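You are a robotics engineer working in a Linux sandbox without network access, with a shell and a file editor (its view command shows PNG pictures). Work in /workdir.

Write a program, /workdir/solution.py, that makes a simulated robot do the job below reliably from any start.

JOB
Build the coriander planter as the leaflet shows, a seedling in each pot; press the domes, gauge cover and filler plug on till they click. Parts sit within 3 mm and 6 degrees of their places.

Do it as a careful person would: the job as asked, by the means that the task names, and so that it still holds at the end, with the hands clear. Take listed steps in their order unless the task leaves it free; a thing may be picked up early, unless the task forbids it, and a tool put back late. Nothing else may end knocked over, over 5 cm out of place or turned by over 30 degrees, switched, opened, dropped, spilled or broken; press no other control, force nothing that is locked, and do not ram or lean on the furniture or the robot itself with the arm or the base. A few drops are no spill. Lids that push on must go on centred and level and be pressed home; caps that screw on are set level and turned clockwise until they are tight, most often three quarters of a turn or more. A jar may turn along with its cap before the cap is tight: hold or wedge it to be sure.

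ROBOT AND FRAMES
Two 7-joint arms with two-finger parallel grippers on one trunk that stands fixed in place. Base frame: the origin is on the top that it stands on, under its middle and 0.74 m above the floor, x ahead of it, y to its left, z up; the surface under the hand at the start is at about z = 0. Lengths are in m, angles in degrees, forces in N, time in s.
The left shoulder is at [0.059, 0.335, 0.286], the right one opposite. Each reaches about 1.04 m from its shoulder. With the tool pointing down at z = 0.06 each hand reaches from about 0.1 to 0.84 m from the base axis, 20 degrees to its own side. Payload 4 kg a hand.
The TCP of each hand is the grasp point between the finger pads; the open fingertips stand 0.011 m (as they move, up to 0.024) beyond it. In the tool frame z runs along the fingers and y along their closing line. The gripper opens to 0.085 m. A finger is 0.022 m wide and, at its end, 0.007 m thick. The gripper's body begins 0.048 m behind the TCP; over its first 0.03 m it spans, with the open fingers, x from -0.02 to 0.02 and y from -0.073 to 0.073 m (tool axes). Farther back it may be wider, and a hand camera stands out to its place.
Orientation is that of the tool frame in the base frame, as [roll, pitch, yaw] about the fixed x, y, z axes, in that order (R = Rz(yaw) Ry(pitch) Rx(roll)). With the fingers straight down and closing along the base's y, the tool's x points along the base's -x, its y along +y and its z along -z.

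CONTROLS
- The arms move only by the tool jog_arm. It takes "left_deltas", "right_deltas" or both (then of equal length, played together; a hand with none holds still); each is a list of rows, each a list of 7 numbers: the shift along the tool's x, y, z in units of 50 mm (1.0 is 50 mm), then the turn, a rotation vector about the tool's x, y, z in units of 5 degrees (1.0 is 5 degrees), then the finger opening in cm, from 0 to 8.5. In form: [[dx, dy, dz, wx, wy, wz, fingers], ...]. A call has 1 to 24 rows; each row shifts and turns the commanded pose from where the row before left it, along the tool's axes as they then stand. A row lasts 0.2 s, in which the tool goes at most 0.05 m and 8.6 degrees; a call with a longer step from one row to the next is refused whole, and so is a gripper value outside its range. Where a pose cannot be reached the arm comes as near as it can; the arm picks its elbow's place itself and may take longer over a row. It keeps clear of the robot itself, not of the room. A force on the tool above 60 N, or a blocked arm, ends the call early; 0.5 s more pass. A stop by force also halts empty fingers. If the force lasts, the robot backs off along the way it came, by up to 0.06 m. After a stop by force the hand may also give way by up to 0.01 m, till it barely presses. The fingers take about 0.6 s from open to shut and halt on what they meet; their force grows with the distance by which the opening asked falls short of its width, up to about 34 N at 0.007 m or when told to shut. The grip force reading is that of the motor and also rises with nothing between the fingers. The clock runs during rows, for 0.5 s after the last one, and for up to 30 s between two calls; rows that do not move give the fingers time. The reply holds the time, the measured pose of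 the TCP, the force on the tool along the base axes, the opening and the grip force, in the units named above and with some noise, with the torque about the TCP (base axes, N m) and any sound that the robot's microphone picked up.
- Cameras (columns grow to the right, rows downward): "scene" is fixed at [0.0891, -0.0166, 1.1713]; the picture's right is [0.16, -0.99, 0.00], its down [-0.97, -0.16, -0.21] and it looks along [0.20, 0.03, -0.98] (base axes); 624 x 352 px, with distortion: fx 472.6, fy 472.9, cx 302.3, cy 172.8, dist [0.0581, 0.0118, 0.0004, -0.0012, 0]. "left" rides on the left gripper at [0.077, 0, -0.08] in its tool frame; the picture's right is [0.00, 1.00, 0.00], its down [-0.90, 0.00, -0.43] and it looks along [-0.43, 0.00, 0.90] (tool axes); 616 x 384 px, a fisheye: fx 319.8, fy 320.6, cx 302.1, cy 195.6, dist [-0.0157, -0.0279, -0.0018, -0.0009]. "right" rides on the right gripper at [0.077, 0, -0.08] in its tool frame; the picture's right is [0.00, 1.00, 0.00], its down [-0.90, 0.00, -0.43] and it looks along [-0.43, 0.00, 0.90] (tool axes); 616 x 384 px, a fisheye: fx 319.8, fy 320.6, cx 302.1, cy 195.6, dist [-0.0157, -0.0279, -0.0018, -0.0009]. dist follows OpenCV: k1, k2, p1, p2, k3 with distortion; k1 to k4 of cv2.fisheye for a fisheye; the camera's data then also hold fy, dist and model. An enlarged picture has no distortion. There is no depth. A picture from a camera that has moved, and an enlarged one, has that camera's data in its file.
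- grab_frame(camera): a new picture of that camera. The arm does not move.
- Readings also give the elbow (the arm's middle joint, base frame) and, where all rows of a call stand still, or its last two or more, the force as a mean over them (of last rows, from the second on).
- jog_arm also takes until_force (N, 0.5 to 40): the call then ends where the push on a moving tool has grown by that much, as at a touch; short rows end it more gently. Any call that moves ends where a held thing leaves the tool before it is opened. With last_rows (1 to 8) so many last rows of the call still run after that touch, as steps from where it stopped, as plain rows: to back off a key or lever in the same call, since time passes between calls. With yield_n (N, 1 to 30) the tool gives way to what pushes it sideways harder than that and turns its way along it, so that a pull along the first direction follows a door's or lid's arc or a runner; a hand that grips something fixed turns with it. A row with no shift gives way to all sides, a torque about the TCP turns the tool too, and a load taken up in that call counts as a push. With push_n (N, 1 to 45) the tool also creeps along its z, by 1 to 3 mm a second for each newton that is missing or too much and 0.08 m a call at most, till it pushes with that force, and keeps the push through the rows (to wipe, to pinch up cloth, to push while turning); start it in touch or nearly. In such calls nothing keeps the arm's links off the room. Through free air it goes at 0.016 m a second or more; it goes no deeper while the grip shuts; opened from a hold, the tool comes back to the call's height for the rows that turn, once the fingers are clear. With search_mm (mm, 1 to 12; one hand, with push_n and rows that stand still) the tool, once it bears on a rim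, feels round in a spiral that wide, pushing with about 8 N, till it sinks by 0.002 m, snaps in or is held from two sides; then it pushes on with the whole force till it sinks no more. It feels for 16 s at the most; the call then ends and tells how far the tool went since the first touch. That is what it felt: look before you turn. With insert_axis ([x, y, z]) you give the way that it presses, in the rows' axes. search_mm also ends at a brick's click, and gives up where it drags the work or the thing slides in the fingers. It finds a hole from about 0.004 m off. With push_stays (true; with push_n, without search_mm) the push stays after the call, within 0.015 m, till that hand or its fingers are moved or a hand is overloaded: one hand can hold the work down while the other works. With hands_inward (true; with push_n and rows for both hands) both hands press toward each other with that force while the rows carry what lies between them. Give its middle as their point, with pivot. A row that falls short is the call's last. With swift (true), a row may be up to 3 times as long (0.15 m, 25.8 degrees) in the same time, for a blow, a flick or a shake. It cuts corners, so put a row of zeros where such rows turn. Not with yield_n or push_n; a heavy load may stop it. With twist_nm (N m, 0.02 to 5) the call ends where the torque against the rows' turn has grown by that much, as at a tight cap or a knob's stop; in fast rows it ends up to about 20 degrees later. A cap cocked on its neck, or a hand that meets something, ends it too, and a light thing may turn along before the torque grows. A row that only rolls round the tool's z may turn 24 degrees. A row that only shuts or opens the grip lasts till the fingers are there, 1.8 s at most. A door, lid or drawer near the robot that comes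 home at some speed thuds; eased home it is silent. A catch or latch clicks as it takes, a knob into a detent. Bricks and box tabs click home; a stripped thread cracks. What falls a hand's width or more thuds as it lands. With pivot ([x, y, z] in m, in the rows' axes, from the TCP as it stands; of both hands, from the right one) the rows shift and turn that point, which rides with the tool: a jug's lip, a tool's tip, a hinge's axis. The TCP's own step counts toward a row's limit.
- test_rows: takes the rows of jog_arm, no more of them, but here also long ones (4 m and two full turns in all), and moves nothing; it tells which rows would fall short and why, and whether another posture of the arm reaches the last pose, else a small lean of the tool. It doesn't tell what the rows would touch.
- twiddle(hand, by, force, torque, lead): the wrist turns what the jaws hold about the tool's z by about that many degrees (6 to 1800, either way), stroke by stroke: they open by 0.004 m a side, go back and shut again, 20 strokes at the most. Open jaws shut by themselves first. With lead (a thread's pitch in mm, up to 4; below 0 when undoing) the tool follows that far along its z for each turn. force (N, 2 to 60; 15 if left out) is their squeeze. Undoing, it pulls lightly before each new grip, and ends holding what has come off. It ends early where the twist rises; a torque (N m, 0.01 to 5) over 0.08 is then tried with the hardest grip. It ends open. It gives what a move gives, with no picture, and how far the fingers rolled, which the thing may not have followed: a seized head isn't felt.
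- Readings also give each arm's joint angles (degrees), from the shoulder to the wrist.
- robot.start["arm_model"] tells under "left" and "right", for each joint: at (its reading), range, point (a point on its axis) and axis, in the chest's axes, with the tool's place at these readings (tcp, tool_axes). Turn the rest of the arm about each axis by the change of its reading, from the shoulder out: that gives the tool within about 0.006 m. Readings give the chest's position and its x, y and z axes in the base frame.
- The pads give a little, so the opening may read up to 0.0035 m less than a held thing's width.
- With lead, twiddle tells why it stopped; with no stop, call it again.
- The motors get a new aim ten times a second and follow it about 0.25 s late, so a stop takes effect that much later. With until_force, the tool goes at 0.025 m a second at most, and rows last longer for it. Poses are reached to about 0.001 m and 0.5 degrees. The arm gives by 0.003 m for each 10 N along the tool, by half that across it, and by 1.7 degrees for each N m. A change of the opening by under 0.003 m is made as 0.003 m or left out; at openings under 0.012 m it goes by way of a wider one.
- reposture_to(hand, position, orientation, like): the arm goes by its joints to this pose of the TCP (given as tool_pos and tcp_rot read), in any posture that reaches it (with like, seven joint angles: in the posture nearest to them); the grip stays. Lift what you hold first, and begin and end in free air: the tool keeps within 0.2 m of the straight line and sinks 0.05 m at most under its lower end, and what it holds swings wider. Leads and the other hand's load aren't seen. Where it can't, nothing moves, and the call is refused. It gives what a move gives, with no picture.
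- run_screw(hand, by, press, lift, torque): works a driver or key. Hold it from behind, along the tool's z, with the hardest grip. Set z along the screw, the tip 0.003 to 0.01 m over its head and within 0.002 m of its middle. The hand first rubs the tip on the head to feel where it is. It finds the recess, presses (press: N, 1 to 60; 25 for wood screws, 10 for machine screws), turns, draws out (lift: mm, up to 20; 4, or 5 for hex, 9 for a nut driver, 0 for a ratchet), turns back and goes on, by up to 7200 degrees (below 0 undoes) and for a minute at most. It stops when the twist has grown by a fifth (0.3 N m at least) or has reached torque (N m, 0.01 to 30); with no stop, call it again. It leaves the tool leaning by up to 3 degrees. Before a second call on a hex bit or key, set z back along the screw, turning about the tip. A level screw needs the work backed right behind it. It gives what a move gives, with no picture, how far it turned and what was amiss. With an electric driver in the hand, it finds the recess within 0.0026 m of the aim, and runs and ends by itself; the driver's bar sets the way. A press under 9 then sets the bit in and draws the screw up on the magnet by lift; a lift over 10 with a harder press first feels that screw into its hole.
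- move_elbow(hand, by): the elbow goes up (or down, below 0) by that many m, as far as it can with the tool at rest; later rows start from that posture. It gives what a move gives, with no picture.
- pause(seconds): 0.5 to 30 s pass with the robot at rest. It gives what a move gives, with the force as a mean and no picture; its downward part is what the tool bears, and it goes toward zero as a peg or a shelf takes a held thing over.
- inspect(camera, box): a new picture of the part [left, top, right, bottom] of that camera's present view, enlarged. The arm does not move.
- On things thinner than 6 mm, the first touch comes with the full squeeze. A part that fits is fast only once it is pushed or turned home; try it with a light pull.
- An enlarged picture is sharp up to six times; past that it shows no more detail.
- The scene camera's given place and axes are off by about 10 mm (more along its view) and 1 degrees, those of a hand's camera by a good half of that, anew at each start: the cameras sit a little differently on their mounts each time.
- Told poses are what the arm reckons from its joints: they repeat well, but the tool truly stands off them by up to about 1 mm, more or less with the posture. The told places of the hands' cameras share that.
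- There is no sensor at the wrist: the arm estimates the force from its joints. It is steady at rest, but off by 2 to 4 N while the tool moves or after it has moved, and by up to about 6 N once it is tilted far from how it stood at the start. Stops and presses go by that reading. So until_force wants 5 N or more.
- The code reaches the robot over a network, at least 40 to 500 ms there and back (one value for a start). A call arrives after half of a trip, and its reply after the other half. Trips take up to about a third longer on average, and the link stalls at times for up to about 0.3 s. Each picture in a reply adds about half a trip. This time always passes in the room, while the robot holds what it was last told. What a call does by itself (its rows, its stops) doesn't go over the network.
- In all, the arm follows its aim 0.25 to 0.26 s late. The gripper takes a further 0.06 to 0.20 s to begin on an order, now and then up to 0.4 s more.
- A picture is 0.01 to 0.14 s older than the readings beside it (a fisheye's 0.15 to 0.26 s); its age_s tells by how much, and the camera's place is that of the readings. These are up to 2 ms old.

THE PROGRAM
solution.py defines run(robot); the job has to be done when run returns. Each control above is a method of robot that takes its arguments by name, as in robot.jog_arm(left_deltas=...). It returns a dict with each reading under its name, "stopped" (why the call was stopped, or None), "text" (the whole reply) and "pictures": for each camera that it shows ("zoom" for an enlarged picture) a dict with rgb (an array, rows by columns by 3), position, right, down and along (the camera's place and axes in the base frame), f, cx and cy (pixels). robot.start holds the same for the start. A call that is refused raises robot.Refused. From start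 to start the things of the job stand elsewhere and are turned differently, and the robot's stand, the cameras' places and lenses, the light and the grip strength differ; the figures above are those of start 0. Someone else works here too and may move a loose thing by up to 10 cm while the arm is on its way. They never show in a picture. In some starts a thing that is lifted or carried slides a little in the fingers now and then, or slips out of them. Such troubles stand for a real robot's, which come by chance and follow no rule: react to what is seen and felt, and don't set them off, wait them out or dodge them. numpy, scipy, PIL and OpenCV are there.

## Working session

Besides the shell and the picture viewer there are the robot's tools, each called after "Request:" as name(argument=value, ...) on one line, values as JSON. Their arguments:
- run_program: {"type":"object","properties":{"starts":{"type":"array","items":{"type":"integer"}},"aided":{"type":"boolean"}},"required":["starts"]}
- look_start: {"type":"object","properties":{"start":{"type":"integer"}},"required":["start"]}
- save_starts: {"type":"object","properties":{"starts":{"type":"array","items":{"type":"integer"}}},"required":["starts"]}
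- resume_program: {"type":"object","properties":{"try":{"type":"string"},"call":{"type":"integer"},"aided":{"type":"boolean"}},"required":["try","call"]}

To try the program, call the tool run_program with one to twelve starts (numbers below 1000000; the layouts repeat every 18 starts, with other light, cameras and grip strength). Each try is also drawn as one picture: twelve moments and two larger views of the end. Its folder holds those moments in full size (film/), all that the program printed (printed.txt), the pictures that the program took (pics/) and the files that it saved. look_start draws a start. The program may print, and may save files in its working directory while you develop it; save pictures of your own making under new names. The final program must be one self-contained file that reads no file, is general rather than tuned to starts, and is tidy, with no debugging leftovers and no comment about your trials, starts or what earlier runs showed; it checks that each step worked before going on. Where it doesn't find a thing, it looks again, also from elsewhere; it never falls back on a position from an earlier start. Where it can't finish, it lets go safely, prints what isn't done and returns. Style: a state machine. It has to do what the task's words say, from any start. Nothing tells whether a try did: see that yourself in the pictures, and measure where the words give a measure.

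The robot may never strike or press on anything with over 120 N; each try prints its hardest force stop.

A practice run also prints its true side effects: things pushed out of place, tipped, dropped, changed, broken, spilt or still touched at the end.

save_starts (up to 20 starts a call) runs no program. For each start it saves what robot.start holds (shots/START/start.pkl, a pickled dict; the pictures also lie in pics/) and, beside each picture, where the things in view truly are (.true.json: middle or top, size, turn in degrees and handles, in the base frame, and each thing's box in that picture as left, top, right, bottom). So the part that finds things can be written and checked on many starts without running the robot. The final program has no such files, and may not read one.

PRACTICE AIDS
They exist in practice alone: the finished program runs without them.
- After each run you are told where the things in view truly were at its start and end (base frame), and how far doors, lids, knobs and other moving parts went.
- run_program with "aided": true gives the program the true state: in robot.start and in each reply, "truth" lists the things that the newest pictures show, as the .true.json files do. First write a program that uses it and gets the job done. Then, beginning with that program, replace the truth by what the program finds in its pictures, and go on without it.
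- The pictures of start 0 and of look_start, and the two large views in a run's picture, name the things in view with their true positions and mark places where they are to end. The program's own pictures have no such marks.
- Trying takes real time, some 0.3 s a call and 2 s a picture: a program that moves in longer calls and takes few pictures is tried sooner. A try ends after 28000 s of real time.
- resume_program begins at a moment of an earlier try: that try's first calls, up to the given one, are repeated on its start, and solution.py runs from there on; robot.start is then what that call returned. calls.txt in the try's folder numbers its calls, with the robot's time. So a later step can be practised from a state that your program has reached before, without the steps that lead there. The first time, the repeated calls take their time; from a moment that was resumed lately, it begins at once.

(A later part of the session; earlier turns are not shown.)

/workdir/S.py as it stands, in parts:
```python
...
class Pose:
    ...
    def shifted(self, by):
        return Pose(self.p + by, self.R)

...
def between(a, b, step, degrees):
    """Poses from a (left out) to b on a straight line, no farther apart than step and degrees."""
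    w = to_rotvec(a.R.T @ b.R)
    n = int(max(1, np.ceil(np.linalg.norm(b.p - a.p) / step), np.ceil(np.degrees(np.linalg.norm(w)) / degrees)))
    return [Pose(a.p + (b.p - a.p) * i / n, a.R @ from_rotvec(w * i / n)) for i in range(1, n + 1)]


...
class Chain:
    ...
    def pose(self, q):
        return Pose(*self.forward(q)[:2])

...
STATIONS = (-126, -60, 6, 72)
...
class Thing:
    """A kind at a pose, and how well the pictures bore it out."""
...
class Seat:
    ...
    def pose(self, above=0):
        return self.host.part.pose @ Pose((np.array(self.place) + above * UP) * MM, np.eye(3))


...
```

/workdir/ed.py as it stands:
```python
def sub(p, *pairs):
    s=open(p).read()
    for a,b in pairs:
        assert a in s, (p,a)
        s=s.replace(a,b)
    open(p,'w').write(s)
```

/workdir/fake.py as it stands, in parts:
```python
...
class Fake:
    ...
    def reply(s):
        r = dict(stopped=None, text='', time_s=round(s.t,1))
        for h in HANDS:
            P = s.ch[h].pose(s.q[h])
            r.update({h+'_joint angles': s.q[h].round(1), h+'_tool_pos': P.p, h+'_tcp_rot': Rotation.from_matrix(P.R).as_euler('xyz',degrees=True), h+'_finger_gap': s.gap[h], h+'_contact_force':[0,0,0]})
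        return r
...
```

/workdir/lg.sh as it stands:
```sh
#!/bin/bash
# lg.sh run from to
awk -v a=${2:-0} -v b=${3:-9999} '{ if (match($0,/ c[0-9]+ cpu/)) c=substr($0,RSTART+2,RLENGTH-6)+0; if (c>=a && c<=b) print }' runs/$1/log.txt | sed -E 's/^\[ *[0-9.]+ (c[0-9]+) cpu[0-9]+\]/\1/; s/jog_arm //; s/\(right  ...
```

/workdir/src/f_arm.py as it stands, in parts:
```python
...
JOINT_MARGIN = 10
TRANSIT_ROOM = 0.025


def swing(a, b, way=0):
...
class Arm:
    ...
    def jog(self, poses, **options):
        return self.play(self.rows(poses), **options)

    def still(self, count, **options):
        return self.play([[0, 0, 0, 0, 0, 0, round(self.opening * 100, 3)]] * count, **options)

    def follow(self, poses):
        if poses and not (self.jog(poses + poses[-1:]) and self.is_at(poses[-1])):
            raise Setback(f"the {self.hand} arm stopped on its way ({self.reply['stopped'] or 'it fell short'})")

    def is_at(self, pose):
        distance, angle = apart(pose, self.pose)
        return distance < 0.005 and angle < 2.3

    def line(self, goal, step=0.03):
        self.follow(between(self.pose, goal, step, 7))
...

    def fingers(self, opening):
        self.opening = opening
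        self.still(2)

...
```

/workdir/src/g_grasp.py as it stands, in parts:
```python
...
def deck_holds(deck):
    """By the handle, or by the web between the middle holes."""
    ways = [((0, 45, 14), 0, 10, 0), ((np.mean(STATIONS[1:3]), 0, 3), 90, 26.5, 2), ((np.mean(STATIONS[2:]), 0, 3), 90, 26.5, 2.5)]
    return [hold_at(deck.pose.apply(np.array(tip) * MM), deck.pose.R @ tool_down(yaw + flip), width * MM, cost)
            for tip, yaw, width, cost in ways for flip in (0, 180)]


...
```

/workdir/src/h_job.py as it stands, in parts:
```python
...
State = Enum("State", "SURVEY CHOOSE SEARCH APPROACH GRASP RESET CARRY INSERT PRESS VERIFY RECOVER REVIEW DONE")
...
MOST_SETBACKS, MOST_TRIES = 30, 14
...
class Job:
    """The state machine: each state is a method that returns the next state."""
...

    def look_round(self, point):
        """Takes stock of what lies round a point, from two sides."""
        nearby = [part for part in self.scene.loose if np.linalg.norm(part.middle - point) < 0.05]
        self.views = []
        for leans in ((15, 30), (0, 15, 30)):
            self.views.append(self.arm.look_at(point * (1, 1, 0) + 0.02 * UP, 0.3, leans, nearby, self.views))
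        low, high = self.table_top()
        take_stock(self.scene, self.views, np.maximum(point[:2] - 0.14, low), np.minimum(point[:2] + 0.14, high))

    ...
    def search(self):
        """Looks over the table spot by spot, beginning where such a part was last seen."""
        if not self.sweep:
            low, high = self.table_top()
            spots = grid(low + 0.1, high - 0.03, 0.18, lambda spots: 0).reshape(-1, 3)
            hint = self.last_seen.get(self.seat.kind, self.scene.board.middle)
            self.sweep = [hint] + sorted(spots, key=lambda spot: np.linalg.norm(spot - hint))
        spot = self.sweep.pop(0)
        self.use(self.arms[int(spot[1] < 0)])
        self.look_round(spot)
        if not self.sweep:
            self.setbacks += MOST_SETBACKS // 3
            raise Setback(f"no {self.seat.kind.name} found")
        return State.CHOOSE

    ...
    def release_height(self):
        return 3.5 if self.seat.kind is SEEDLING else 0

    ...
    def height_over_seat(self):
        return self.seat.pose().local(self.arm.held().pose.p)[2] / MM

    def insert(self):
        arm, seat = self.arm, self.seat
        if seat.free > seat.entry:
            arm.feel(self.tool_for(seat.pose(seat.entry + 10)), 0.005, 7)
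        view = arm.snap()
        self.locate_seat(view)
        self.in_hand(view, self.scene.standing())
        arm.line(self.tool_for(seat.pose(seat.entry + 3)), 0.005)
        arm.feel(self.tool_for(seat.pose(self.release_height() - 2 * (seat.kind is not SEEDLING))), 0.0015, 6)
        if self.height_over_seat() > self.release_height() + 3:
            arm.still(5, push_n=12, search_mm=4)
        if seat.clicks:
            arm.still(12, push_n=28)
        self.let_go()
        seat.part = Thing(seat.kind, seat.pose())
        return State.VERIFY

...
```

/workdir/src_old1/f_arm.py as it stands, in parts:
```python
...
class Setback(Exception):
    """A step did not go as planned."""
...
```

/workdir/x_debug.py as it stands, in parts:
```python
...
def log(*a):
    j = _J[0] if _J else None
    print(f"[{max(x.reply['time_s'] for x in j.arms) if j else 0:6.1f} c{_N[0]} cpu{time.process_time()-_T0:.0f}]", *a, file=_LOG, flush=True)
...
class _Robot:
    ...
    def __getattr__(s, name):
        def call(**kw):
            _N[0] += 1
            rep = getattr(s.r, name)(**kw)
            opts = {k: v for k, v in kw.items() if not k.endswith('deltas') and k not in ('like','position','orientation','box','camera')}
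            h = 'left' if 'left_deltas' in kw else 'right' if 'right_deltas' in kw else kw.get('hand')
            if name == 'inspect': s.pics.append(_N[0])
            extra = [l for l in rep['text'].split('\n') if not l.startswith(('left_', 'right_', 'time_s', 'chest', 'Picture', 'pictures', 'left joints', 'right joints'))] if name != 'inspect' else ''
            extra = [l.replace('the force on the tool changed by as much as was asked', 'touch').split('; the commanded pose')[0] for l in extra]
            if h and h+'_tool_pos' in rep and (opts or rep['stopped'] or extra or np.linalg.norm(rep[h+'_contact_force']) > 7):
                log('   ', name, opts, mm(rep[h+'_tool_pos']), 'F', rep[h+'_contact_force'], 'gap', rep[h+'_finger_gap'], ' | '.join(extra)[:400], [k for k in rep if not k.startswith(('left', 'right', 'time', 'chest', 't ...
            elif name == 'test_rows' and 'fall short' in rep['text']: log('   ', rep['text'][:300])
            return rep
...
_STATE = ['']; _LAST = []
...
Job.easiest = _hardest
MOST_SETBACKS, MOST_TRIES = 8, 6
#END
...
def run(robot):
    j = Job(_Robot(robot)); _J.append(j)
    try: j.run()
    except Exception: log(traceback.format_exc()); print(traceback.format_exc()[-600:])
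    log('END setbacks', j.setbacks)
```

Request:
run_program(starts=[18,19,21,22,24,25])

```text
start 18: the program ran to its end; ended at 1159 s after 475 calls; force stops 0; side effects: none; picture: runs/013_start18/film.png
truly, at the start (base frame, m): planter deck middle [0.439, 0.048, 0.028], turned 98.0 degrees; clay wick middle [0.226, -0.239, 0.03], turned 12.0 degrees; plant pot middle [0.194, 0.265, 0.038], turned -1.0 degrees; coriander seedling middle [0.378, 0.454, 0.047], turned -69.0 degrees; clay wick middle [0.329, -0.269, 0.03], turned 135.0 degrees; plant pot middle [0.309, 0.496, 0.023], turned 143.0 degrees; coriander seedling middle [0.322, 0.309, 0.059], turned -42.0 degrees; clay wick middle [0.371, -0.239, 0.03], turned -15.0 degrees; plant pot middle [0.478, 0.295, 0.038], turned -30.0 degrees; coriander seedling middle [0.21, 0.356, 0.059], turned -150.0 degrees; clay wick middle [0.425, -0.226, 0.03], turned 179.0 degrees; plant pot middle [0.471, 0.493, 0.023], turned -179.0 degrees; coriander seedling middle [0.386, 0.341, 0.059], turned 99.0 degrees; gauge float middle [0.27, -0.37, 0.067], turned -90.0 degrees; plant dome middle [0.212, -0.425, 0.033], turned 35.0 degrees; plant dome middle [0.197, -0.299, 0.038], turned -167.0 degrees
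truly, at the end (base frame, m): planter deck middle [0.289, 0.016, 0.09], turned -91.0 degrees; clay wick middle [0.226, -0.239, 0.03], turned 12.0 degrees; plant pot middle [0.194, 0.265, 0.038], turned -1.0 degrees; coriander seedling middle [0.378, 0.454, 0.047], turned -69.0 degrees; clay wick middle [0.329, -0.269, 0.03], turned 135.0 degrees; plant pot middle [0.309, 0.496, 0.023], turned 143.0 degrees; coriander seedling middle [0.322, 0.309, 0.059], turned -42.0 degrees; clay wick middle [0.289, 0.142, 0.036], turned 17.0 degrees; plant pot middle [0.478, 0.295, 0.038], turned -30.0 degrees; coriander seedling middle [0.21, 0.356, 0.059], turned -150.0 degrees; clay wick middle [0.425, -0.226, 0.03], turned 179.0 degrees; plant pot middle [0.471, 0.493, 0.023], turned -179.0 degrees; coriander seedling middle [0.386, 0.341, 0.059], turned 99.0 degrees; gauge float middle [0.313, -0.12, 0.073], turned -15.0 degrees; plant dome middle [0.212, -0.425, 0.033], turned 35.0 degrees; plant dome middle [0.196, -0.299, 0.038], turned -166.0 degrees
insert: the left arm stopped on its way (it fell short)
search: no filler plug found
search: the right arm finds no clear way
search: no filler plug found
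Not fitted: wick, wick, wick, filler plug, gauge cover, pot, pot, pot, pot, seedling, seedling, seedling, seedling, dome, dome, dome, dome

start 19: the program ran to its end; ended at 759 s after 365 calls; force stops 0; side effects: none; picture: runs/013_start19/film.png
truly, at the start (base frame, m): planter deck middle [0.418, 0.062, 0.028], turned -89.0 degrees; clay wick middle [0.179, -0.342, 0.018], turned 144.0 degrees; plant pot middle [0.144, 0.215, 0.023], turned -89.0 degrees; coriander seedling middle [0.238, 0.306, 0.059], turned -148.0 degrees; clay wick middle [0.226, -0.38, 0.03], turned 32.0 degrees; plant pot middle [0.496, 0.396, 0.038], turned 92.0 degrees; coriander seedling middle [0.286, 0.507, 0.018], turned 12.0 degrees; clay wick middle [0.308, -0.333, 0.03], turned 159.0 degrees; plant pot middle [0.17, 0.328, 0.026], turned 177.0 degrees; coriander seedling middle [0.518, 0.307, 0.059], turned -39.0 degrees; clay wick middle [0.372, -0.291, 0.03], turned 0.0 degrees; plant pot middle [0.439, 0.3, 0.038], turned -32.0 degrees; coriander seedling middle [0.366, 0.419, 0.059], turned 4.0 degrees; gauge float middle [0.27, -0.37, 0.067], turned -90.0 degrees; plant dome middle [0.216, -0.212, 0.038], turned -141.0 degrees; plant dome middle [0.313, -0.244, 0.038], turned -105.0 degrees
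truly, at the end (base frame, m): planter deck middle [0.29, 0.015, 0.09], turned -90.0 degrees; clay wick middle [0.179, -0.342, 0.018], turned 144.0 degrees; plant pot middle [0.144, 0.215, 0.023], turned -89.0 degrees; coriander seedling middle [0.238, 0.306, 0.059], turned -148.0 degrees; clay wick middle [0.226, -0.38, 0.03], turned 32.0 degrees; plant pot middle [0.496, 0.396, 0.038], turned 92.0 degrees; coriander seedling middle [0.286, 0.507, 0.018], turned 12.0 degrees; clay wick middle [0.308, -0.333, 0.03], turned 159.0 degrees; plant pot middle [0.17, 0.328, 0.026], turned 177.0 degrees; coriander seedling middle [0.518, 0.307, 0.059], turned -39.0 degrees; clay wick middle [0.291, 0.141, 0.036], turned 91.0 degrees; plant pot middle [0.439, 0.3, 0.038], turned -32.0 degrees; coriander seedling middle [0.366, 0.419, 0.059], turned 4.0 degrees; gauge float middle [0.315, -0.121, 0.073], turned -15.0 degrees; plant dome middle [0.216, -0.212, 0.038], turned -141.0 degrees; plant dome middle [0.313, -0.244, 0.038], turned -105.0 degrees
insert: the right arm stopped on its way (it fell short)
search: no filler plug found
search: the right arm refused a change of posture
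search: no filler plug found
Not fitted: wick, wick, wick, filler plug, gauge cover, pot, pot, pot, pot, seedling, seedling, seedling, seedling, dome, dome, dome, dome

start 21: the program ran to its end; ended at 775 s after 304 calls; force stops 0; side effects: none; picture: runs/013_start21/film.png
truly, at the start (base frame, m): planter deck middle [0.455, 0.015, 0.028], turned -90.0 degrees; clay wick middle [0.385, -0.181, 0.03], turned 104.0 degrees; plant pot middle [0.312, 0.488, 0.023], turned 23.0 degrees; coriander seedling middle [0.175, 0.18, 0.047], turned -77.0 degrees; clay wick middle [0.173, -0.361, 0.018], turned 36.0 degrees; plant pot middle [0.278, 0.298, 0.038], turned 47.0 degrees; coriander seedling middle [0.459, 0.371, 0.059], turned -90.0 degrees; clay wick middle [0.356, -0.421, 0.018], turned -128.0 degrees; plant pot middle [0.391, 0.303, 0.038], turned -108.0 degrees; coriander seedling middle [0.129, 0.26, 0.018], turned -92.0 degrees; clay wick middle [0.377, -0.115, 0.03], turned 45.0 degrees; plant pot middle [0.484, 0.275, 0.038], turned -90.0 degrees; coriander seedling middle [0.592, 0.398, 0.018], turned -92.0 degrees; gauge float middle [0.27, -0.37, 0.067], turned -90.0 degrees; plant dome middle [0.447, -0.341, 0.038], turned 106.0 degrees; plant dome middle [0.174, -0.025, 0.035], turned 76.0 degrees
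truly, at the end (base frame, m): planter deck middle [0.289, 0.015, 0.09], turned -90.0 degrees; clay wick middle [0.385, -0.181, 0.03], turned 104.0 degrees; plant pot middle [0.312, 0.488, 0.023], turned 23.0 degrees; coriander seedling middle [0.175, 0.18, 0.047], turned -77.0 degrees; clay wick middle [0.173, -0.361, 0.018], turned 36.0 degrees; plant pot middle [0.278, 0.298, 0.038], turned 47.0 degrees; coriander seedling middle [0.459, 0.371, 0.059], turned -90.0 degrees; clay wick middle [0.289, 0.141, 0.036], turned -113.0 degrees; plant pot middle [0.391, 0.303, 0.038], turned -108.0 degrees; coriander seedling middle [0.129, 0.26, 0.018], turned -92.0 degrees; clay wick middle [0.377, -0.115, 0.03], turned 45.0 degrees; plant pot middle [0.484, 0.275, 0.038], turned -90.0 degrees; coriander seedling middle [0.592, 0.398, 0.018], turned -92.0 degrees; gauge float middle [0.313, -0.12, 0.073], turned -31.0 degrees; plant dome middle [0.447, -0.341, 0.038], turned 106.0 degrees; plant dome middle [0.174, -0.025, 0.035], turned 76.0 degrees
insert: the left arm stopped on its way (it fell short)
search: no filler plug found
search: the right arm finds no clear way
search: the right arm finds no clear way
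search: the right arm finds no clear way
search: the right arm finds no clear way
Not fitted: wick, wick, wick, filler plug, gauge cover, pot, pot, pot, pot, seedling, seedling, seedling, seedling, dome, dome, dome, dome

start 22: the program ran to its end; ended at 787 s after 355 calls; force stops 0; side effects: none; picture: runs/013_start22/film.png
truly, at the start (base frame, m): planter deck middle [0.455, -0.085, 0.028], turned -90.0 degrees; clay wick middle [0.305, -0.441, 0.03], turned 28.0 degrees; plant pot middle [0.422, 0.297, 0.038], turned 111.0 degrees; coriander seedling middle [0.339, 0.165, 0.059], turned 173.0 degrees; clay wick middle [0.203, -0.257, 0.03], turned 8.0 degrees; plant pot middle [0.146, 0.369, 0.023], turned -179.0 degrees; coriander seedling middle [0.125, 0.023, 0.018], turned 95.0 degrees; clay wick middle [0.377, -0.134, 0.03], turned 166.0 degrees; plant pot middle [0.331, 0.322, 0.038], turned -56.0 degrees; coriander seedling middle [0.504, 0.351, 0.047], turned -10.0 degrees; clay wick middle [0.295, -0.277, 0.03], turned 30.0 degrees; plant pot middle [0.406, 0.184, 0.038], turned -2.0 degrees; coriander seedling middle [0.512, 0.217, 0.059], turned -146.0 degrees; gauge float middle [0.27, -0.47, 0.067], turned -90.0 degrees; plant dome middle [0.188, -0.459, 0.038], turned 80.0 degrees; plant dome middle [0.318, -0.335, 0.051], turned -90.0 degrees
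truly, at the end (base frame, m): planter deck middle [0.292, -0.086, 0.09], turned -90.0 degrees; clay wick middle [0.305, -0.441, 0.03], turned 28.0 degrees; plant pot middle [0.422, 0.297, 0.038], turned 111.0 degrees; coriander seedling middle [0.339, 0.165, 0.059], turned 173.0 degrees; clay wick middle [0.203, -0.257, 0.03], turned 8.0 degrees; plant pot middle [0.146, 0.369, 0.023], turned -179.0 degrees; coriander seedling middle [0.125, 0.023, 0.018], turned 95.0 degrees; clay wick middle [0.292, 0.041, 0.036], turned -133.0 degrees; plant pot middle [0.331, 0.322, 0.038], turned -56.0 degrees; coriander seedling middle [0.504, 0.351, 0.047], turned -10.0 degrees; clay wick middle [0.295, -0.277, 0.03], turned 30.0 degrees; plant pot middle [0.406, 0.184, 0.038], turned -2.0 degrees; coriander seedling middle [0.512, 0.217, 0.059], turned -146.0 degrees; gauge float middle [0.317, -0.221, 0.073], turned -30.0 degrees; plant dome middle [0.188, -0.459, 0.038], turned 80.0 degrees; plant dome middle [0.318, -0.335, 0.051], turned -90.0 degrees
grasp: the fingers missed the filler plug
insert: the right arm stopped on its way (it fell short)
search: no filler plug found
search: no filler plug found
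Not fitted: wick, wick, wick, filler plug, gauge cover, pot, pot, pot, pot, seedling, seedling, seedling, seedling, dome, dome, dome, dome

start 24: the program ran to its end; ended at 932 s after 394 calls; force stops 0; side effects: none; picture: runs/013_start24/film.png
truly, at the start (base frame, m): planter deck middle [0.455, -0.085, 0.028], turned -90.0 degrees; clay wick middle [0.171, -0.438, 0.018], turned -39.0 degrees; plant pot middle [0.27, 0.169, 0.038], turned -66.0 degrees; coriander seedling middle [0.142, 0.26, 0.018], turned -54.0 degrees; clay wick middle [0.549, -0.319, 0.018], turned 83.0 degrees; plant pot middle [0.476, 0.263, 0.038], turned -92.0 degrees; coriander seedling middle [0.449, 0.405, 0.018], turned -7.0 degrees; clay wick middle [0.221, -0.467, 0.03], turned 90.0 degrees; plant pot middle [0.156, -0.076, 0.023], turned -47.0 degrees; coriander seedling middle [0.261, 0.397, 0.018], turned -2.0 degrees; clay wick middle [0.233, -0.279, 0.03], turned -50.0 degrees; plant pot middle [0.486, 0.154, 0.038], turned -90.0 degrees; coriander seedling middle [0.387, 0.351, 0.047], turned -154.0 degrees; gauge float middle [0.27, -0.47, 0.067], turned -90.0 degrees; plant dome middle [0.096, -0.14, 0.026], turned 14.0 degrees; plant dome middle [0.305, -0.297, 0.038], turned -5.0 degrees
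truly, at the end (base frame, m): planter deck middle [0.289, -0.084, 0.09], turned -91.0 degrees; clay wick middle [0.171, -0.438, 0.018], turned -39.0 degrees; plant pot middle [0.27, 0.169, 0.038], turned -66.0 degrees; coriander seedling middle [0.142, 0.259, 0.018], turned -60.0 degrees; clay wick middle [0.289, 0.042, 0.036], turned 143.0 degrees; plant pot middle [0.476, 0.263, 0.038], turned -92.0 degrees; coriander seedling middle [0.449, 0.405, 0.018], turned -7.0 degrees; clay wick middle [0.221, -0.467, 0.03], turned 90.0 degrees; plant pot middle [0.156, -0.076, 0.023], turned -47.0 degrees; coriander seedling middle [0.261, 0.397, 0.018], turned -2.0 degrees; clay wick middle [0.233, -0.279, 0.03], turned -50.0 degrees; plant pot middle [0.486, 0.154, 0.038], turned -90.0 degrees; coriander seedling middle [0.387, 0.351, 0.047], turned -154.0 degrees; gauge float middle [0.313, -0.222, 0.073], turned -31.0 degrees; plant dome middle [0.096, -0.14, 0.026], turned 14.0 degrees; plant dome middle [0.305, -0.297, 0.038], turned -5.0 degrees
insert: the right arm stopped on its way (it fell short)
search: no filler plug found
search: no filler plug found
search: the right arm finds no clear way
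Not fitted: wick, wick, wick, filler plug, gauge cover, pot, pot, pot, pot, seedling, seedling, seedling, seedling, dome, dome, dome, dome

start 25: the program ran to its end; ended at 246 s after 121 calls; force stops 0; side effects: none; picture: runs/013_start25/film.png
truly, at the start (base frame, m): planter deck middle [0.424, -0.056, 0.028], turned 87.0 degrees; clay wick middle [0.261, -0.323, 0.03], turned 64.0 degrees; plant pot middle [0.226, 0.23, 0.038], turned -150.0 degrees; coriander seedling middle [0.354, 0.321, 0.059], turned 3.0 degrees; clay wick middle [0.509, -0.402, 0.03], turned 17.0 degrees; plant pot middle [0.293, 0.153, 0.038], turned -2.0 degrees; coriander seedling middle [0.46, 0.324, 0.059], turned -172.0 degrees; clay wick middle [0.303, -0.52, 0.018], turned 56.0 degrees; plant pot middle [0.289, 0.33, 0.038], turned 3.0 degrees; coriander seedling middle [0.405, 0.166, 0.059], turned -87.0 degrees; clay wick middle [0.499, -0.26, 0.03], turned 39.0 degrees; plant pot middle [0.418, 0.24, 0.038], turned -10.0 degrees; coriander seedling middle [0.515, 0.24, 0.059], turned 89.0 degrees; gauge float middle [0.27, -0.47, 0.067], turned -90.0 degrees; plant dome middle [0.145, -0.409, 0.026], turned 130.0 degrees; plant dome middle [0.318, -0.335, 0.051], turned -90.0 degrees
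truly, at the end (base frame, m): planter deck middle [0.424, -0.054, 0.028], turned 88.0 degrees; clay wick middle [0.261, -0.323, 0.03], turned 64.0 degrees; plant pot middle [0.226, 0.23, 0.038], turned -150.0 degrees; coriander seedling middle [0.354, 0.321, 0.059], turned 3.0 degrees; clay wick middle [0.509, -0.402, 0.03], turned 17.0 degrees; plant pot middle [0.293, 0.153, 0.038], turned -2.0 degrees; coriander seedling middle [0.46, 0.324, 0.059], turned -172.0 degrees; clay wick middle [0.303, -0.52, 0.018], turned 56.0 degrees; plant pot middle [0.289, 0.33, 0.038], turned 3.0 degrees; coriander seedling middle [0.405, 0.166, 0.059], turned -87.0 degrees; clay wick middle [0.289, 0.041, 0.036], turned 68.0 degrees; plant pot middle [0.418, 0.24, 0.038], turned -10.0 degrees; coriander seedling middle [0.515, 0.24, 0.059], turned 89.0 degrees; gauge float middle [0.27, -0.47, 0.067], turned -90.0 degrees; plant dome middle [0.145, -0.409, 0.026], turned 130.0 degrees; plant dome middle [0.318, -0.335, 0.051], turned -90.0 degrees
grasp: the fingers missed the deck
grasp: the fingers missed the deck
grasp: the fingers missed the deck
grasp: the fingers missed the deck
grasp: the fingers missed the deck
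grasp: the fingers missed the deck
Not fitted: wick, wick, wick, deck, float, filler plug, gauge cover, pot, pot, pot, pot, seedling, seedling, seedling, seedling, dome, dome, dome, dome
```

```bash
cd /workdir; grep -h shut runs/013_start25/log.txt | cut -c1-80; for r in 19 22; do ./lg.sh 013_start$r 100 150 | awk '/APPROACH.*plug/{f=1} f' | awk '/SEARCH/{exit} {print}' | head -42; echo; done
```

```text
[ 123.3 c48 cpu43]     shut 12.1 32.5
[ 154.2 c67 cpu44]     shut 20.0 32.3
[ 169.2 c77 cpu44]     shut 20.0 33.0
[ 187.6 c87 cpu45]     shut 20.0 32.5
[ 203.4 c97 cpu45]     shut 20.0 32.5
[ 224.0 c108 cpu46]     shut 20.0 32.7
[ 238.6 c118 cpu46]     shut 20.0 32.3
c104 APPROACH right filler plug@[479, -422, 12] ax[-0.0, 0.0, 1.0] b0.79
c108 GRASP right filler plug@[478, -422, 12] ax[0.0, -0.0, 1.0] b0.61
c113 {'until_force': 9} [478.8, -422.0, 35.6] F [0.3, 1.1, 0.5] gap 0.0452 
c114 shut 28.3 35.9
c115 held filler plug@[478, -422, 12] ax[-0.0, -0.0, 1.0] b0.61 gap 28.3 w 29.4 open 45.4 cost 0.0 tilt 0 slant 0 foot [0.0, 0.0, 35.8] ax [ 0. 0. -1.]
c115 CARRY right 
c117 seat [266.5, -121.1, 76.0] yaw -89.87
c118 in hand foot [1.3, -0.3, 35.8] ax [-0.018 0.001 -1. ] b0.90
c119 INSERT right 
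c120 seat [266.4, -120.7, 76.0] yaw -89.81
c120 in hand foot [0.9, -0.4, 35.9] ax [-0.015 0.001 -1. ] b0.67
c122 {'until_force': 6} [266.0, -120.3, 118.9] F [0.0, 0.4, -0.3] gap 0.0283 stopped in row 7 : touch 
c123 {'push_n': 12, 'search_mm': 4} [267.4, -121.4, 117.0] F [-0.4, -0.2, 0.8] gap 0.0283 the right tool went since the first touch: [0.0011, -0.0006, -0.0013] | stopped in row 5 : it sank and bears a
c124 {'push_n': 28} [266.8, -120.8, 112.2] F [-3.4, -3.7, 27.8] gap 0.0283 heard: snap ['heard']
c124 let go [266.9, -120.9, 76.3] rel seat [0.2, 0.4, 0.3]
c126 SETBACK insert the right arm stopped on its way (it fell short)
c126 RECOVER right 
c128 CHOOSE right 

c102 APPROACH right filler plug@[359, -494, 24] ax[-0.0, -0.0, 1.0] b0.79
c106 GRASP right filler plug@[359, -494, 24] ax[-0.0, -0.0, 1.0] b0.77
c111 {'until_force': 9} [359.0, -494.8, 47.5] F [-1.7, -0.8, 0.9] gap 0.0452 
c112 shut 0.0 26.7
c112 SETBACK grasp the fingers missed the filler plug
c112 SETBACK grasp the fingers missed the filler plug
c112 RECOVER right 
c114 CHOOSE right 
c114 APPROACH right filler plug@[359, -494, 24] ax[-0.0, -0.0, 1.0] b0.77
c118 CHOOSE right 
c118 APPROACH right filler plug@[351, -402, 24] ax[0.0, 0.0, 1.0] b0.88
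c122 GRASP right filler plug@[351, -403, 24] ax[0.0, 0.0, 1.0] b0.85
c127 {'until_force': 9} [349.6, -402.7, 47.7] F [-1.5, -1.4, 1.2] gap 0.0452 
c128 shut 28.4 32.8
c129 held filler plug@[350, -402, 24] ax[0.0, 0.0, 1.0] b0.85 gap 28.4 w 29.4 open 45.4 cost 0.3 tilt 0 slant 0 foot [-0.0, 0.0, 35.8] ax [ 0. -0. -1.]
c129 CARRY right 
c131 seat [268.6, -221.6, 76.2] yaw -90.33
c132 in hand foot [0.2, 1.2, 35.2] ax [-0.013 -0.003 -1. ] b0.91
c133 INSERT right 
c134 seat [268.5, -221.5, 76.2] yaw -90.36
c134 in hand foot [0.2, 1.1, 35.3] ax [ 0.004 -0.003 -1. ] b0.78
c136 {'until_force': 6} [267.4, -220.8, 118.9] F [-1.2, -1.6, 0.2] gap 0.0284 stopped in row 7 : touch 
c137 {'push_n': 12, 'search_mm': 4} [267.8, -222.6, 117.0] F [-2.2, -0.9, 1.3] gap 0.0284 the right tool went since the first touch: [0.0005, -0.002, -0.0007] | stopped in row 5 : it sank and bears ag
c138 {'push_n': 28} [267.7, -222.3, 111.4] F [-7.8, -0.9, 25.8] gap 0.0284 heard: snap ['heard']
c138 let go [268.8, -221.4, 76.1] rel seat [-0.1, 0.3, -0.1]
c140 SETBACK insert the right arm stopped on its way (it fell short)
c140 RECOVER right 
c142 CHOOSE right 
```

```bash
cd /workdir && W=420 ./lg.sh 013_start19 123 123; python3 - <<'E'
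from ed import sub
sub('src/g_grasp.py', ("90, 26.5, 2), ((np.mean(STATIONS[2:]), 0, 3), 90, 26.5, 2.5)]","90, 21, 2), ((np.mean(STATIONS[2:]), 0, 3), 90, 21, 2.5)]"))
sub('src/f_arm.py', ('''    def follow(self, poses):
        if poses and not (self.jog(poses + poses[-1:]) and self.is_at(poses[-1])):
            raise Setback(f"the {self.hand} arm stopped on its way ({self.reply['stopped'] or 'it fell short'})")
''','''    def follow(self, poses):
        """Jogs along the poses, and makes up for a small miss at their end."""
        if not poses:
            return
        if self.jog(poses + poses[-1:]) and not self.is_at(poses[-1]) and np.linalg.norm(self.force) < 8:
            self.jog(between(self.pose, poses[-1], 0.01, 4))
        if self.reply["stopped"] or not self.is_at(poses[-1]):
            raise Setback(f"the {self.hand} arm stopped on its way ({self.reply['stopped'] or 'it fell short'})")
'''), ('''    def fingers(self, opening):''','''    def push(self, force, count):
        """Pushes along the fingers for so many rows and eases off again; True if something clicked."""
        self.still(count, push_n=force)
        clicked = any(word in str(self.reply.get("heard")) for word in ("snap", "click"))
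        for _ in range(3):
            if -self.force @ self.pose.axis > 5:
                self.jog([self.pose.shifted(GIVE * (self.force @ self.pose.axis + 2) * self.pose.axis)])
        return clicked

    def fingers(self, opening):'''), ("TRANSIT_ROOM = 0.025\n","TRANSIT_ROOM = 0.025\nGIVE = 0.0003\n"))
sub('src/h_job.py', ('''        if self.height_over_seat() > self.release_height() + 3:
            arm.still(5, push_n=12, search_mm=4)
        if seat.clicks:
            arm.still(12, push_n=28)
''','''        if self.height_over_seat() > seat.entry - 1.5:
            arm.still(5, push_n=12, search_mm=4)
        if seat.clicks:
            arm.push(28, 12)
'''), ('''    def look_round(self, point):
        """Takes stock of what lies round a point, from two sides."""''','''    def look_round(self, point, sides=2):
        """Takes stock of what lies round a point, from one side or two."""'''),
("for leans in ((15, 30), (0, 15, 30)):","for leans in ((15, 30), (0, 15, 30))[-sides:]:"), ("self.look_round(spot)","self.look_round(spot, 1)"))
sub('x_debug.py', ("MOST_SETBACKS, MOST_TRIES = 8, 6","""MOST_SETBACKS, MOST_TRIES = 6, 6
_search = Job.search; _SN = [0]
def _few(j):
    _SN[0] += 1
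    if _SN[0] > 5: _SN[0] = 0; log('SKIP', j.seat.kind.name); j.seat.part = Thing(j.seat.kind, j.seat.pose()); return State.CHOOSE
    return _search(j)
Job.search = _few"""), ("np.linalg.norm(rep[h+'_contact_force']) > 7)","np.linalg.norm(rep[h+'_contact_force']) > 7 or _STATE[0] in ('INSERT', 'PRESS'))"),
 (", [k for k in rep if not k.startswith(('left', 'right', 'time', 'chest', 'text', 'stopped', 'pictures'))] or '')",")"),
 ("    j = Job(_Robot(robot)); _J.append(j)","    pickle.dump(dict(robot.start), open('start.pkl', 'wb'))\n    j = Job(_Robot(robot)); _J.append(j)"))
E
python3 build.py x_debug.py && cd /tmp && timeout 20 python3 -c "
import sys; sys.path.insert(0,'/workdir'); import solution; print('ok')"; cd /workdir; grep -h "SETBACK search" runs/013*/log.txt | cut -c1-100 | head -3; grep -h -i "refus" runs/013_start19/*.txt | head -3
```

```text
c123 {'push_n': 12, 'search_mm': 4} [267.4, -121.4, 117.0] F [-0.4, -0.2, 0.8] gap 0.0283 the right tool went since the first touch: [0.0011, -0.0006, -0.0013] | stopped in row 5 : it sank and bears again, or is held from two sides ['the right tool went since the first touch']
ok
[ 625.4 c259 cpu125] SETBACK search no filler plug found
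[ 788.4 c324 cpu159] SETBACK search the right arm finds no clear way
[1158.7 c475 cpu245] SETBACK search no filler plug found
[ 604.3 c296 cpu153] SETBACK search the right arm refused a change of posture
search: the right arm refused a change of posture
```

Request:
run_program(starts=[18,19,21,22,24,25])

```text
start 18: the program ran to its end; ended at 416 s after 185 calls; force stops 0; side effects: planter cover is still touched; picture: runs/014_start18/film.png
truly, at the start (base frame, m): planter deck middle [0.439, 0.048, 0.028], turned 98.0 degrees; clay wick middle [0.226, -0.239, 0.03], turned 12.0 degrees; plant pot middle [0.194, 0.265, 0.038], turned -1.0 degrees; coriander seedling middle [0.378, 0.454, 0.047], turned -69.0 degrees; clay wick middle [0.329, -0.269, 0.03], turned 135.0 degrees; plant pot middle [0.309, 0.496, 0.023], turned 143.0 degrees; coriander seedling middle [0.322, 0.309, 0.059], turned -42.0 degrees; clay wick middle [0.371, -0.239, 0.03], turned -15.0 degrees; plant pot middle [0.478, 0.295, 0.038], turned -30.0 degrees; coriander seedling middle [0.21, 0.356, 0.059], turned -150.0 degrees; clay wick middle [0.425, -0.226, 0.03], turned 179.0 degrees; plant pot middle [0.471, 0.493, 0.023], turned -179.0 degrees; coriander seedling middle [0.386, 0.341, 0.059], turned 99.0 degrees; gauge float middle [0.27, -0.37, 0.067], turned -90.0 degrees; plant dome middle [0.212, -0.425, 0.033], turned 35.0 degrees; plant dome middle [0.197, -0.299, 0.038], turned -167.0 degrees
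truly, at the end (base frame, m): planter deck middle [0.29, 0.015, 0.09], turned -90.0 degrees; clay wick middle [0.226, -0.239, 0.03], turned 12.0 degrees; plant pot middle [0.194, 0.265, 0.038], turned -1.0 degrees; coriander seedling middle [0.378, 0.454, 0.047], turned -69.0 degrees; clay wick middle [0.329, -0.269, 0.03], turned 135.0 degrees; plant pot middle [0.309, 0.496, 0.023], turned 143.0 degrees; coriander seedling middle [0.322, 0.309, 0.059], turned -42.0 degrees; clay wick middle [0.29, 0.142, 0.036], turned 16.0 degrees; plant pot middle [0.478, 0.295, 0.038], turned -30.0 degrees; coriander seedling middle [0.21, 0.356, 0.059], turned -150.0 degrees; clay wick middle [0.425, -0.226, 0.03], turned 179.0 degrees; plant pot middle [0.471, 0.493, 0.023], turned -179.0 degrees; coriander seedling middle [0.386, 0.341, 0.059], turned 99.0 degrees; gauge float middle [0.315, -0.12, 0.073], turned -45.0 degrees; plant dome middle [0.212, -0.425, 0.033], turned 35.0 degrees; plant dome middle [0.196, -0.299, 0.038], turned -166.0 degrees
carry: the left arm finds no clear way
reset: the left arm finds no clear way
reset: the right arm finds no clear way
reset: the right arm finds no clear way
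reset: the right arm finds no clear way
reset: the right arm finds no clear way
Not fitted: wick, wick, wick, gauge cover, pot, pot, pot, pot, seedling, seedling, seedling, seedling, dome, dome, dome, dome

start 19: the program ran to its end; ended at 724 s after 420 calls; force stops 0; side effects: none; picture: runs/014_start19/film.png
truly, at the start (base frame, m): planter deck middle [0.418, 0.062, 0.028], turned -89.0 degrees; clay wick middle [0.179, -0.342, 0.018], turned 144.0 degrees; plant pot middle [0.144, 0.215, 0.023], turned -89.0 degrees; coriander seedling middle [0.238, 0.306, 0.059], turned -148.0 degrees; clay wick middle [0.226, -0.38, 0.03], turned 32.0 degrees; plant pot middle [0.496, 0.396, 0.038], turned 92.0 degrees; coriander seedling middle [0.286, 0.507, 0.018], turned 12.0 degrees; clay wick middle [0.308, -0.333, 0.03], turned 159.0 degrees; plant pot middle [0.17, 0.328, 0.026], turned 177.0 degrees; coriander seedling middle [0.518, 0.307, 0.059], turned -39.0 degrees; clay wick middle [0.372, -0.291, 0.03], turned 0.0 degrees; plant pot middle [0.439, 0.3, 0.038], turned -32.0 degrees; coriander seedling middle [0.366, 0.419, 0.059], turned 4.0 degrees; gauge float middle [0.27, -0.37, 0.067], turned -90.0 degrees; plant dome middle [0.216, -0.212, 0.038], turned -141.0 degrees; plant dome middle [0.313, -0.244, 0.038], turned -105.0 degrees
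truly, at the end (base frame, m): planter deck middle [0.291, 0.014, 0.09], turned -90.0 degrees; clay wick middle [0.179, -0.342, 0.018], turned 144.0 degrees; plant pot middle [0.144, 0.215, 0.023], turned -89.0 degrees; coriander seedling middle [0.238, 0.306, 0.059], turned -148.0 degrees; clay wick middle [0.226, -0.38, 0.03], turned 32.0 degrees; plant pot middle [0.292, 0.136, 0.097], turned 0.0 degrees; coriander seedling middle [0.35, 0.284, 0.059], turned -156.0 degrees; clay wick middle [0.308, -0.333, 0.03], turned 159.0 degrees; plant pot middle [0.17, 0.328, 0.026], turned 177.0 degrees; coriander seedling middle [0.451, 0.065, 0.059], turned -89.0 degrees; clay wick middle [0.29, 0.14, 0.036], turned 90.0 degrees; plant pot middle [0.291, 0.075, 0.102], turned -84.0 degrees; coriander seedling middle [0.366, 0.419, 0.059], turned 4.0 degrees; gauge float middle [0.314, -0.121, 0.073], turned -15.0 degrees; plant dome middle [0.216, -0.212, 0.038], turned -141.0 degrees; plant dome middle [0.313, -0.244, 0.038], turned -105.0 degrees
carry: the left arm stopped on its way (it fell short)
carry: the left arm stopped on its way (it fell short)
carry: the left arm stopped on its way (it fell short)
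carry: the left arm stopped on its way (it fell short)
insert: the left arm stopped on its way (it fell short)
Not fitted: wick, wick, wick, pot, pot, seedling, seedling, seedling, seedling, dome, dome, dome, dome

start 21: the program ran to its end; ended at 458 s after 183 calls; force stops 0; side effects: planter cover is still touched; picture: runs/014_start21/film.png
truly, at the start (base frame, m): planter deck middle [0.455, 0.015, 0.028], turned -90.0 degrees; clay wick middle [0.385, -0.181, 0.03], turned 104.0 degrees; plant pot middle [0.312, 0.488, 0.023], turned 23.0 degrees; coriander seedling middle [0.175, 0.18, 0.047], turned -77.0 degrees; clay wick middle [0.173, -0.361, 0.018], turned 36.0 degrees; plant pot middle [0.278, 0.298, 0.038], turned 47.0 degrees; coriander seedling middle [0.459, 0.371, 0.059], turned -90.0 degrees; clay wick middle [0.356, -0.421, 0.018], turned -128.0 degrees; plant pot middle [0.391, 0.303, 0.038], turned -108.0 degrees; coriander seedling middle [0.129, 0.26, 0.018], turned -92.0 degrees; clay wick middle [0.377, -0.115, 0.03], turned 45.0 degrees; plant pot middle [0.484, 0.275, 0.038], turned -90.0 degrees; coriander seedling middle [0.592, 0.398, 0.018], turned -92.0 degrees; gauge float middle [0.27, -0.37, 0.067], turned -90.0 degrees; plant dome middle [0.447, -0.341, 0.038], turned 106.0 degrees; plant dome middle [0.174, -0.025, 0.035], turned 76.0 degrees
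truly, at the end (base frame, m): planter deck middle [0.291, 0.013, 0.09], turned 91.0 degrees; clay wick middle [0.385, -0.181, 0.03], turned 104.0 degrees; plant pot middle [0.312, 0.488, 0.023], turned 23.0 degrees; coriander seedling middle [0.175, 0.18, 0.047], turned -77.0 degrees; clay wick middle [0.173, -0.361, 0.018], turned 36.0 degrees; plant pot middle [0.278, 0.298, 0.038], turned 47.0 degrees; coriander seedling middle [0.459, 0.371, 0.059], turned -90.0 degrees; clay wick middle [0.295, -0.111, 0.036], turned -113.0 degrees; plant pot middle [0.391, 0.303, 0.038], turned -108.0 degrees; coriander seedling middle [0.129, 0.26, 0.018], turned -92.0 degrees; clay wick middle [0.377, -0.115, 0.03], turned 45.0 degrees; plant pot middle [0.484, 0.275, 0.038], turned -90.0 degrees; coriander seedling middle [0.592, 0.398, 0.018], turned -92.0 degrees; gauge float middle [0.265, 0.148, 0.073], turned 6.0 degrees; plant dome middle [0.447, -0.341, 0.038], turned 106.0 degrees; plant dome middle [0.174, -0.025, 0.035], turned 76.0 degrees
reset: the left arm finds no clear way
reset: the left arm finds no clear way
reset: the right arm refused a change of posture
reset: the right arm refused a change of posture
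reset: the right arm refused a change of posture
reset: the right arm refused a change of posture
Not fitted: wick, wick, wick, gauge cover, pot, pot, pot, pot, seedling, seedling, seedling, seedling, dome, dome, dome, dome

start 22: the program ran to its end; ended at 665 s after 338 calls; force stops 0; side effects: planter plant2 is still touched; picture: runs/014_start22/film.png
truly, at the start (base frame, m): planter deck middle [0.455, -0.085, 0.028], turned -90.0 degrees; clay wick middle [0.305, -0.441, 0.03], turned 28.0 degrees; plant pot middle [0.422, 0.297, 0.038], turned 111.0 degrees; coriander seedling middle [0.339, 0.165, 0.059], turned 173.0 degrees; clay wick middle [0.203, -0.257, 0.03], turned 8.0 degrees; plant pot middle [0.146, 0.369, 0.023], turned -179.0 degrees; coriander seedling middle [0.125, 0.023, 0.018], turned 95.0 degrees; clay wick middle [0.377, -0.134, 0.03], turned 166.0 degrees; plant pot middle [0.331, 0.322, 0.038], turned -56.0 degrees; coriander seedling middle [0.504, 0.351, 0.047], turned -10.0 degrees; clay wick middle [0.295, -0.277, 0.03], turned 30.0 degrees; plant pot middle [0.406, 0.184, 0.038], turned -2.0 degrees; coriander seedling middle [0.512, 0.217, 0.059], turned -146.0 degrees; gauge float middle [0.27, -0.47, 0.067], turned -90.0 degrees; plant dome middle [0.188, -0.459, 0.038], turned 80.0 degrees; plant dome middle [0.318, -0.335, 0.051], turned -90.0 degrees
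truly, at the end (base frame, m): planter deck middle [0.29, -0.084, 0.09], turned -90.0 degrees; clay wick middle [0.305, -0.441, 0.03], turned 28.0 degrees; plant pot middle [0.286, 0.044, 0.097], turned 62.0 degrees; coriander seedling middle [0.339, 0.165, 0.059], turned 173.0 degrees; clay wick middle [0.203, -0.257, 0.03], turned 8.0 degrees; plant pot middle [0.146, 0.369, 0.023], turned -179.0 degrees; coriander seedling middle [0.434, 0.022, 0.03], turned 94.0 degrees; clay wick middle [0.289, 0.041, 0.036], turned -148.0 degrees; plant pot middle [0.331, 0.322, 0.038], turned -56.0 degrees; coriander seedling middle [0.489, 0.53, 0.456], turned -31.0 degrees; clay wick middle [0.295, -0.277, 0.03], turned 30.0 degrees; plant pot middle [0.288, -0.029, 0.097], turned -66.0 degrees; coriander seedling middle [0.448, -0.098, 0.059], turned -175.0 degrees; gauge float middle [0.314, -0.221, 0.073], turned -30.0 degrees; plant dome middle [0.188, -0.459, 0.038], turned 80.0 degrees; plant dome middle [0.318, -0.335, 0.051], turned -90.0 degrees
reset: the right arm refused a change of posture
grasp: the pot is out of reach this way
grasp: the pot is out of reach this way
carry: the left arm stopped on its way (it fell short)
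carry: the left arm stopped on its way (it fell short)
carry: the left arm stopped on its way (it fell short)
Not fitted: wick, wick, wick, pot, pot, seedling, seedling, seedling, seedling, dome, dome, dome, dome

start 24: the program ran to its end; ended at 685 s after 336 calls; force stops 0; side effects: planter plant1 is still touched; picture: runs/014_start24/film.png
truly, at the start (base frame, m): planter deck middle [0.455, -0.085, 0.028], turned -90.0 degrees; clay wick middle [0.171, -0.438, 0.018], turned -39.0 degrees; plant pot middle [0.27, 0.169, 0.038], turned -66.0 degrees; coriander seedling middle [0.142, 0.26, 0.018], turned -54.0 degrees; clay wick middle [0.549, -0.319, 0.018], turned 83.0 degrees; plant pot middle [0.476, 0.263, 0.038], turned -92.0 degrees; coriander seedling middle [0.449, 0.405, 0.018], turned -7.0 degrees; clay wick middle [0.221, -0.467, 0.03], turned 90.0 degrees; plant pot middle [0.156, -0.076, 0.023], turned -47.0 degrees; coriander seedling middle [0.261, 0.397, 0.018], turned -2.0 degrees; clay wick middle [0.233, -0.279, 0.03], turned -50.0 degrees; plant pot middle [0.486, 0.154, 0.038], turned -90.0 degrees; coriander seedling middle [0.387, 0.351, 0.047], turned -154.0 degrees; gauge float middle [0.27, -0.47, 0.067], turned -90.0 degrees; plant dome middle [0.096, -0.14, 0.026], turned 14.0 degrees; plant dome middle [0.305, -0.297, 0.038], turned -5.0 degrees
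truly, at the end (base frame, m): planter deck middle [0.291, -0.085, 0.09], turned -90.0 degrees; clay wick middle [0.171, -0.438, 0.018], turned -39.0 degrees; plant pot middle [0.27, 0.169, 0.038], turned -66.0 degrees; coriander seedling middle [0.142, 0.259, 0.018], turned -57.0 degrees; clay wick middle [0.29, 0.042, 0.036], turned 143.0 degrees; plant pot middle [0.286, 0.044, 0.097], turned -156.0 degrees; coriander seedling middle [0.49, 0.533, 0.46], turned -24.0 degrees; clay wick middle [0.221, -0.467, 0.03], turned 90.0 degrees; plant pot middle [0.156, -0.076, 0.023], turned -47.0 degrees; coriander seedling middle [0.261, 0.397, 0.018], turned -2.0 degrees; clay wick middle [0.233, -0.279, 0.03], turned -50.0 degrees; plant pot middle [0.291, -0.03, 0.097], turned -149.0 degrees; coriander seedling middle [0.387, 0.351, 0.047], turned -154.0 degrees; gauge float middle [0.314, -0.22, 0.073], turned -30.0 degrees; plant dome middle [0.096, -0.14, 0.026], turned 14.0 degrees; plant dome middle [0.305, -0.297, 0.038], turned -5.0 degrees
grasp: the fingers missed the pot
carry: the left arm stopped on its way (it fell short)
carry: the left arm stopped on its way (it fell short)
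carry: the left arm stopped on its way (it fell short)
carry: the left arm stopped on its way (it fell short)
carry: the left arm stopped on its way (it fell short)
Not fitted: wick, wick, wick, pot, pot, seedling, seedling, seedling, seedling, dome, dome, dome, dome

start 25: the program ran to its end; ended at 727 s after 352 calls; force stops 0; side effects: planter plant3 is still touched; picture: runs/014_start25/film.png
truly, at the start (base frame, m): planter deck middle [0.424, -0.056, 0.028], turned 87.0 degrees; clay wick middle [0.261, -0.323, 0.03], turned 64.0 degrees; plant pot middle [0.226, 0.23, 0.038], turned -150.0 degrees; coriander seedling middle [0.354, 0.321, 0.059], turned 3.0 degrees; clay wick middle [0.509, -0.402, 0.03], turned 17.0 degrees; plant pot middle [0.293, 0.153, 0.038], turned -2.0 degrees; coriander seedling middle [0.46, 0.324, 0.059], turned -172.0 degrees; clay wick middle [0.303, -0.52, 0.018], turned 56.0 degrees; plant pot middle [0.289, 0.33, 0.038], turned 3.0 degrees; coriander seedling middle [0.405, 0.166, 0.059], turned -87.0 degrees; clay wick middle [0.499, -0.26, 0.03], turned 39.0 degrees; plant pot middle [0.418, 0.24, 0.038], turned -10.0 degrees; coriander seedling middle [0.515, 0.24, 0.059], turned 89.0 degrees; gauge float middle [0.27, -0.47, 0.067], turned -90.0 degrees; plant dome middle [0.145, -0.409, 0.026], turned 130.0 degrees; plant dome middle [0.318, -0.335, 0.051], turned -90.0 degrees
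truly, at the end (base frame, m): planter deck middle [0.29, -0.084, 0.09], turned -90.0 degrees; clay wick middle [0.261, -0.323, 0.03], turned 64.0 degrees; plant pot middle [0.226, 0.23, 0.038], turned -150.0 degrees; coriander seedling middle [0.354, 0.321, 0.059], turned 3.0 degrees; clay wick middle [0.509, -0.402, 0.03], turned 17.0 degrees; plant pot middle [0.29, -0.024, 0.077], turned -32.0 degrees; coriander seedling middle [0.46, 0.324, 0.059], turned -172.0 degrees; clay wick middle [0.303, -0.52, 0.018], turned 56.0 degrees; plant pot middle [0.289, 0.33, 0.038], turned 3.0 degrees; coriander seedling middle [0.451, -0.017, 0.059], turned -128.0 degrees; clay wick middle [0.29, 0.042, 0.036], turned 54.0 degrees; plant pot middle [0.292, 0.038, 0.097], turned -69.0 degrees; coriander seedling middle [0.491, 0.531, 0.459], turned 107.0 degrees; gauge float middle [0.314, -0.221, 0.073], turned -14.0 degrees; plant dome middle [0.145, -0.409, 0.026], turned 130.0 degrees; plant dome middle [0.318, -0.335, 0.051], turned -90.0 degrees
carry: the left arm stopped on its way (it fell short)
carry: the left arm stopped on its way (it fell short)
carry: the left arm stopped on its way (it fell short)
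carry: the left arm stopped on its way (it fell short)
carry: the left arm stopped on its way (it fell short)
carry: the left arm stopped on its way (it fell short)
Not fitted: wick, wick, wick, pot, pot, seedling, seedling, seedling, seedling, dome, dome, dome, dome
```

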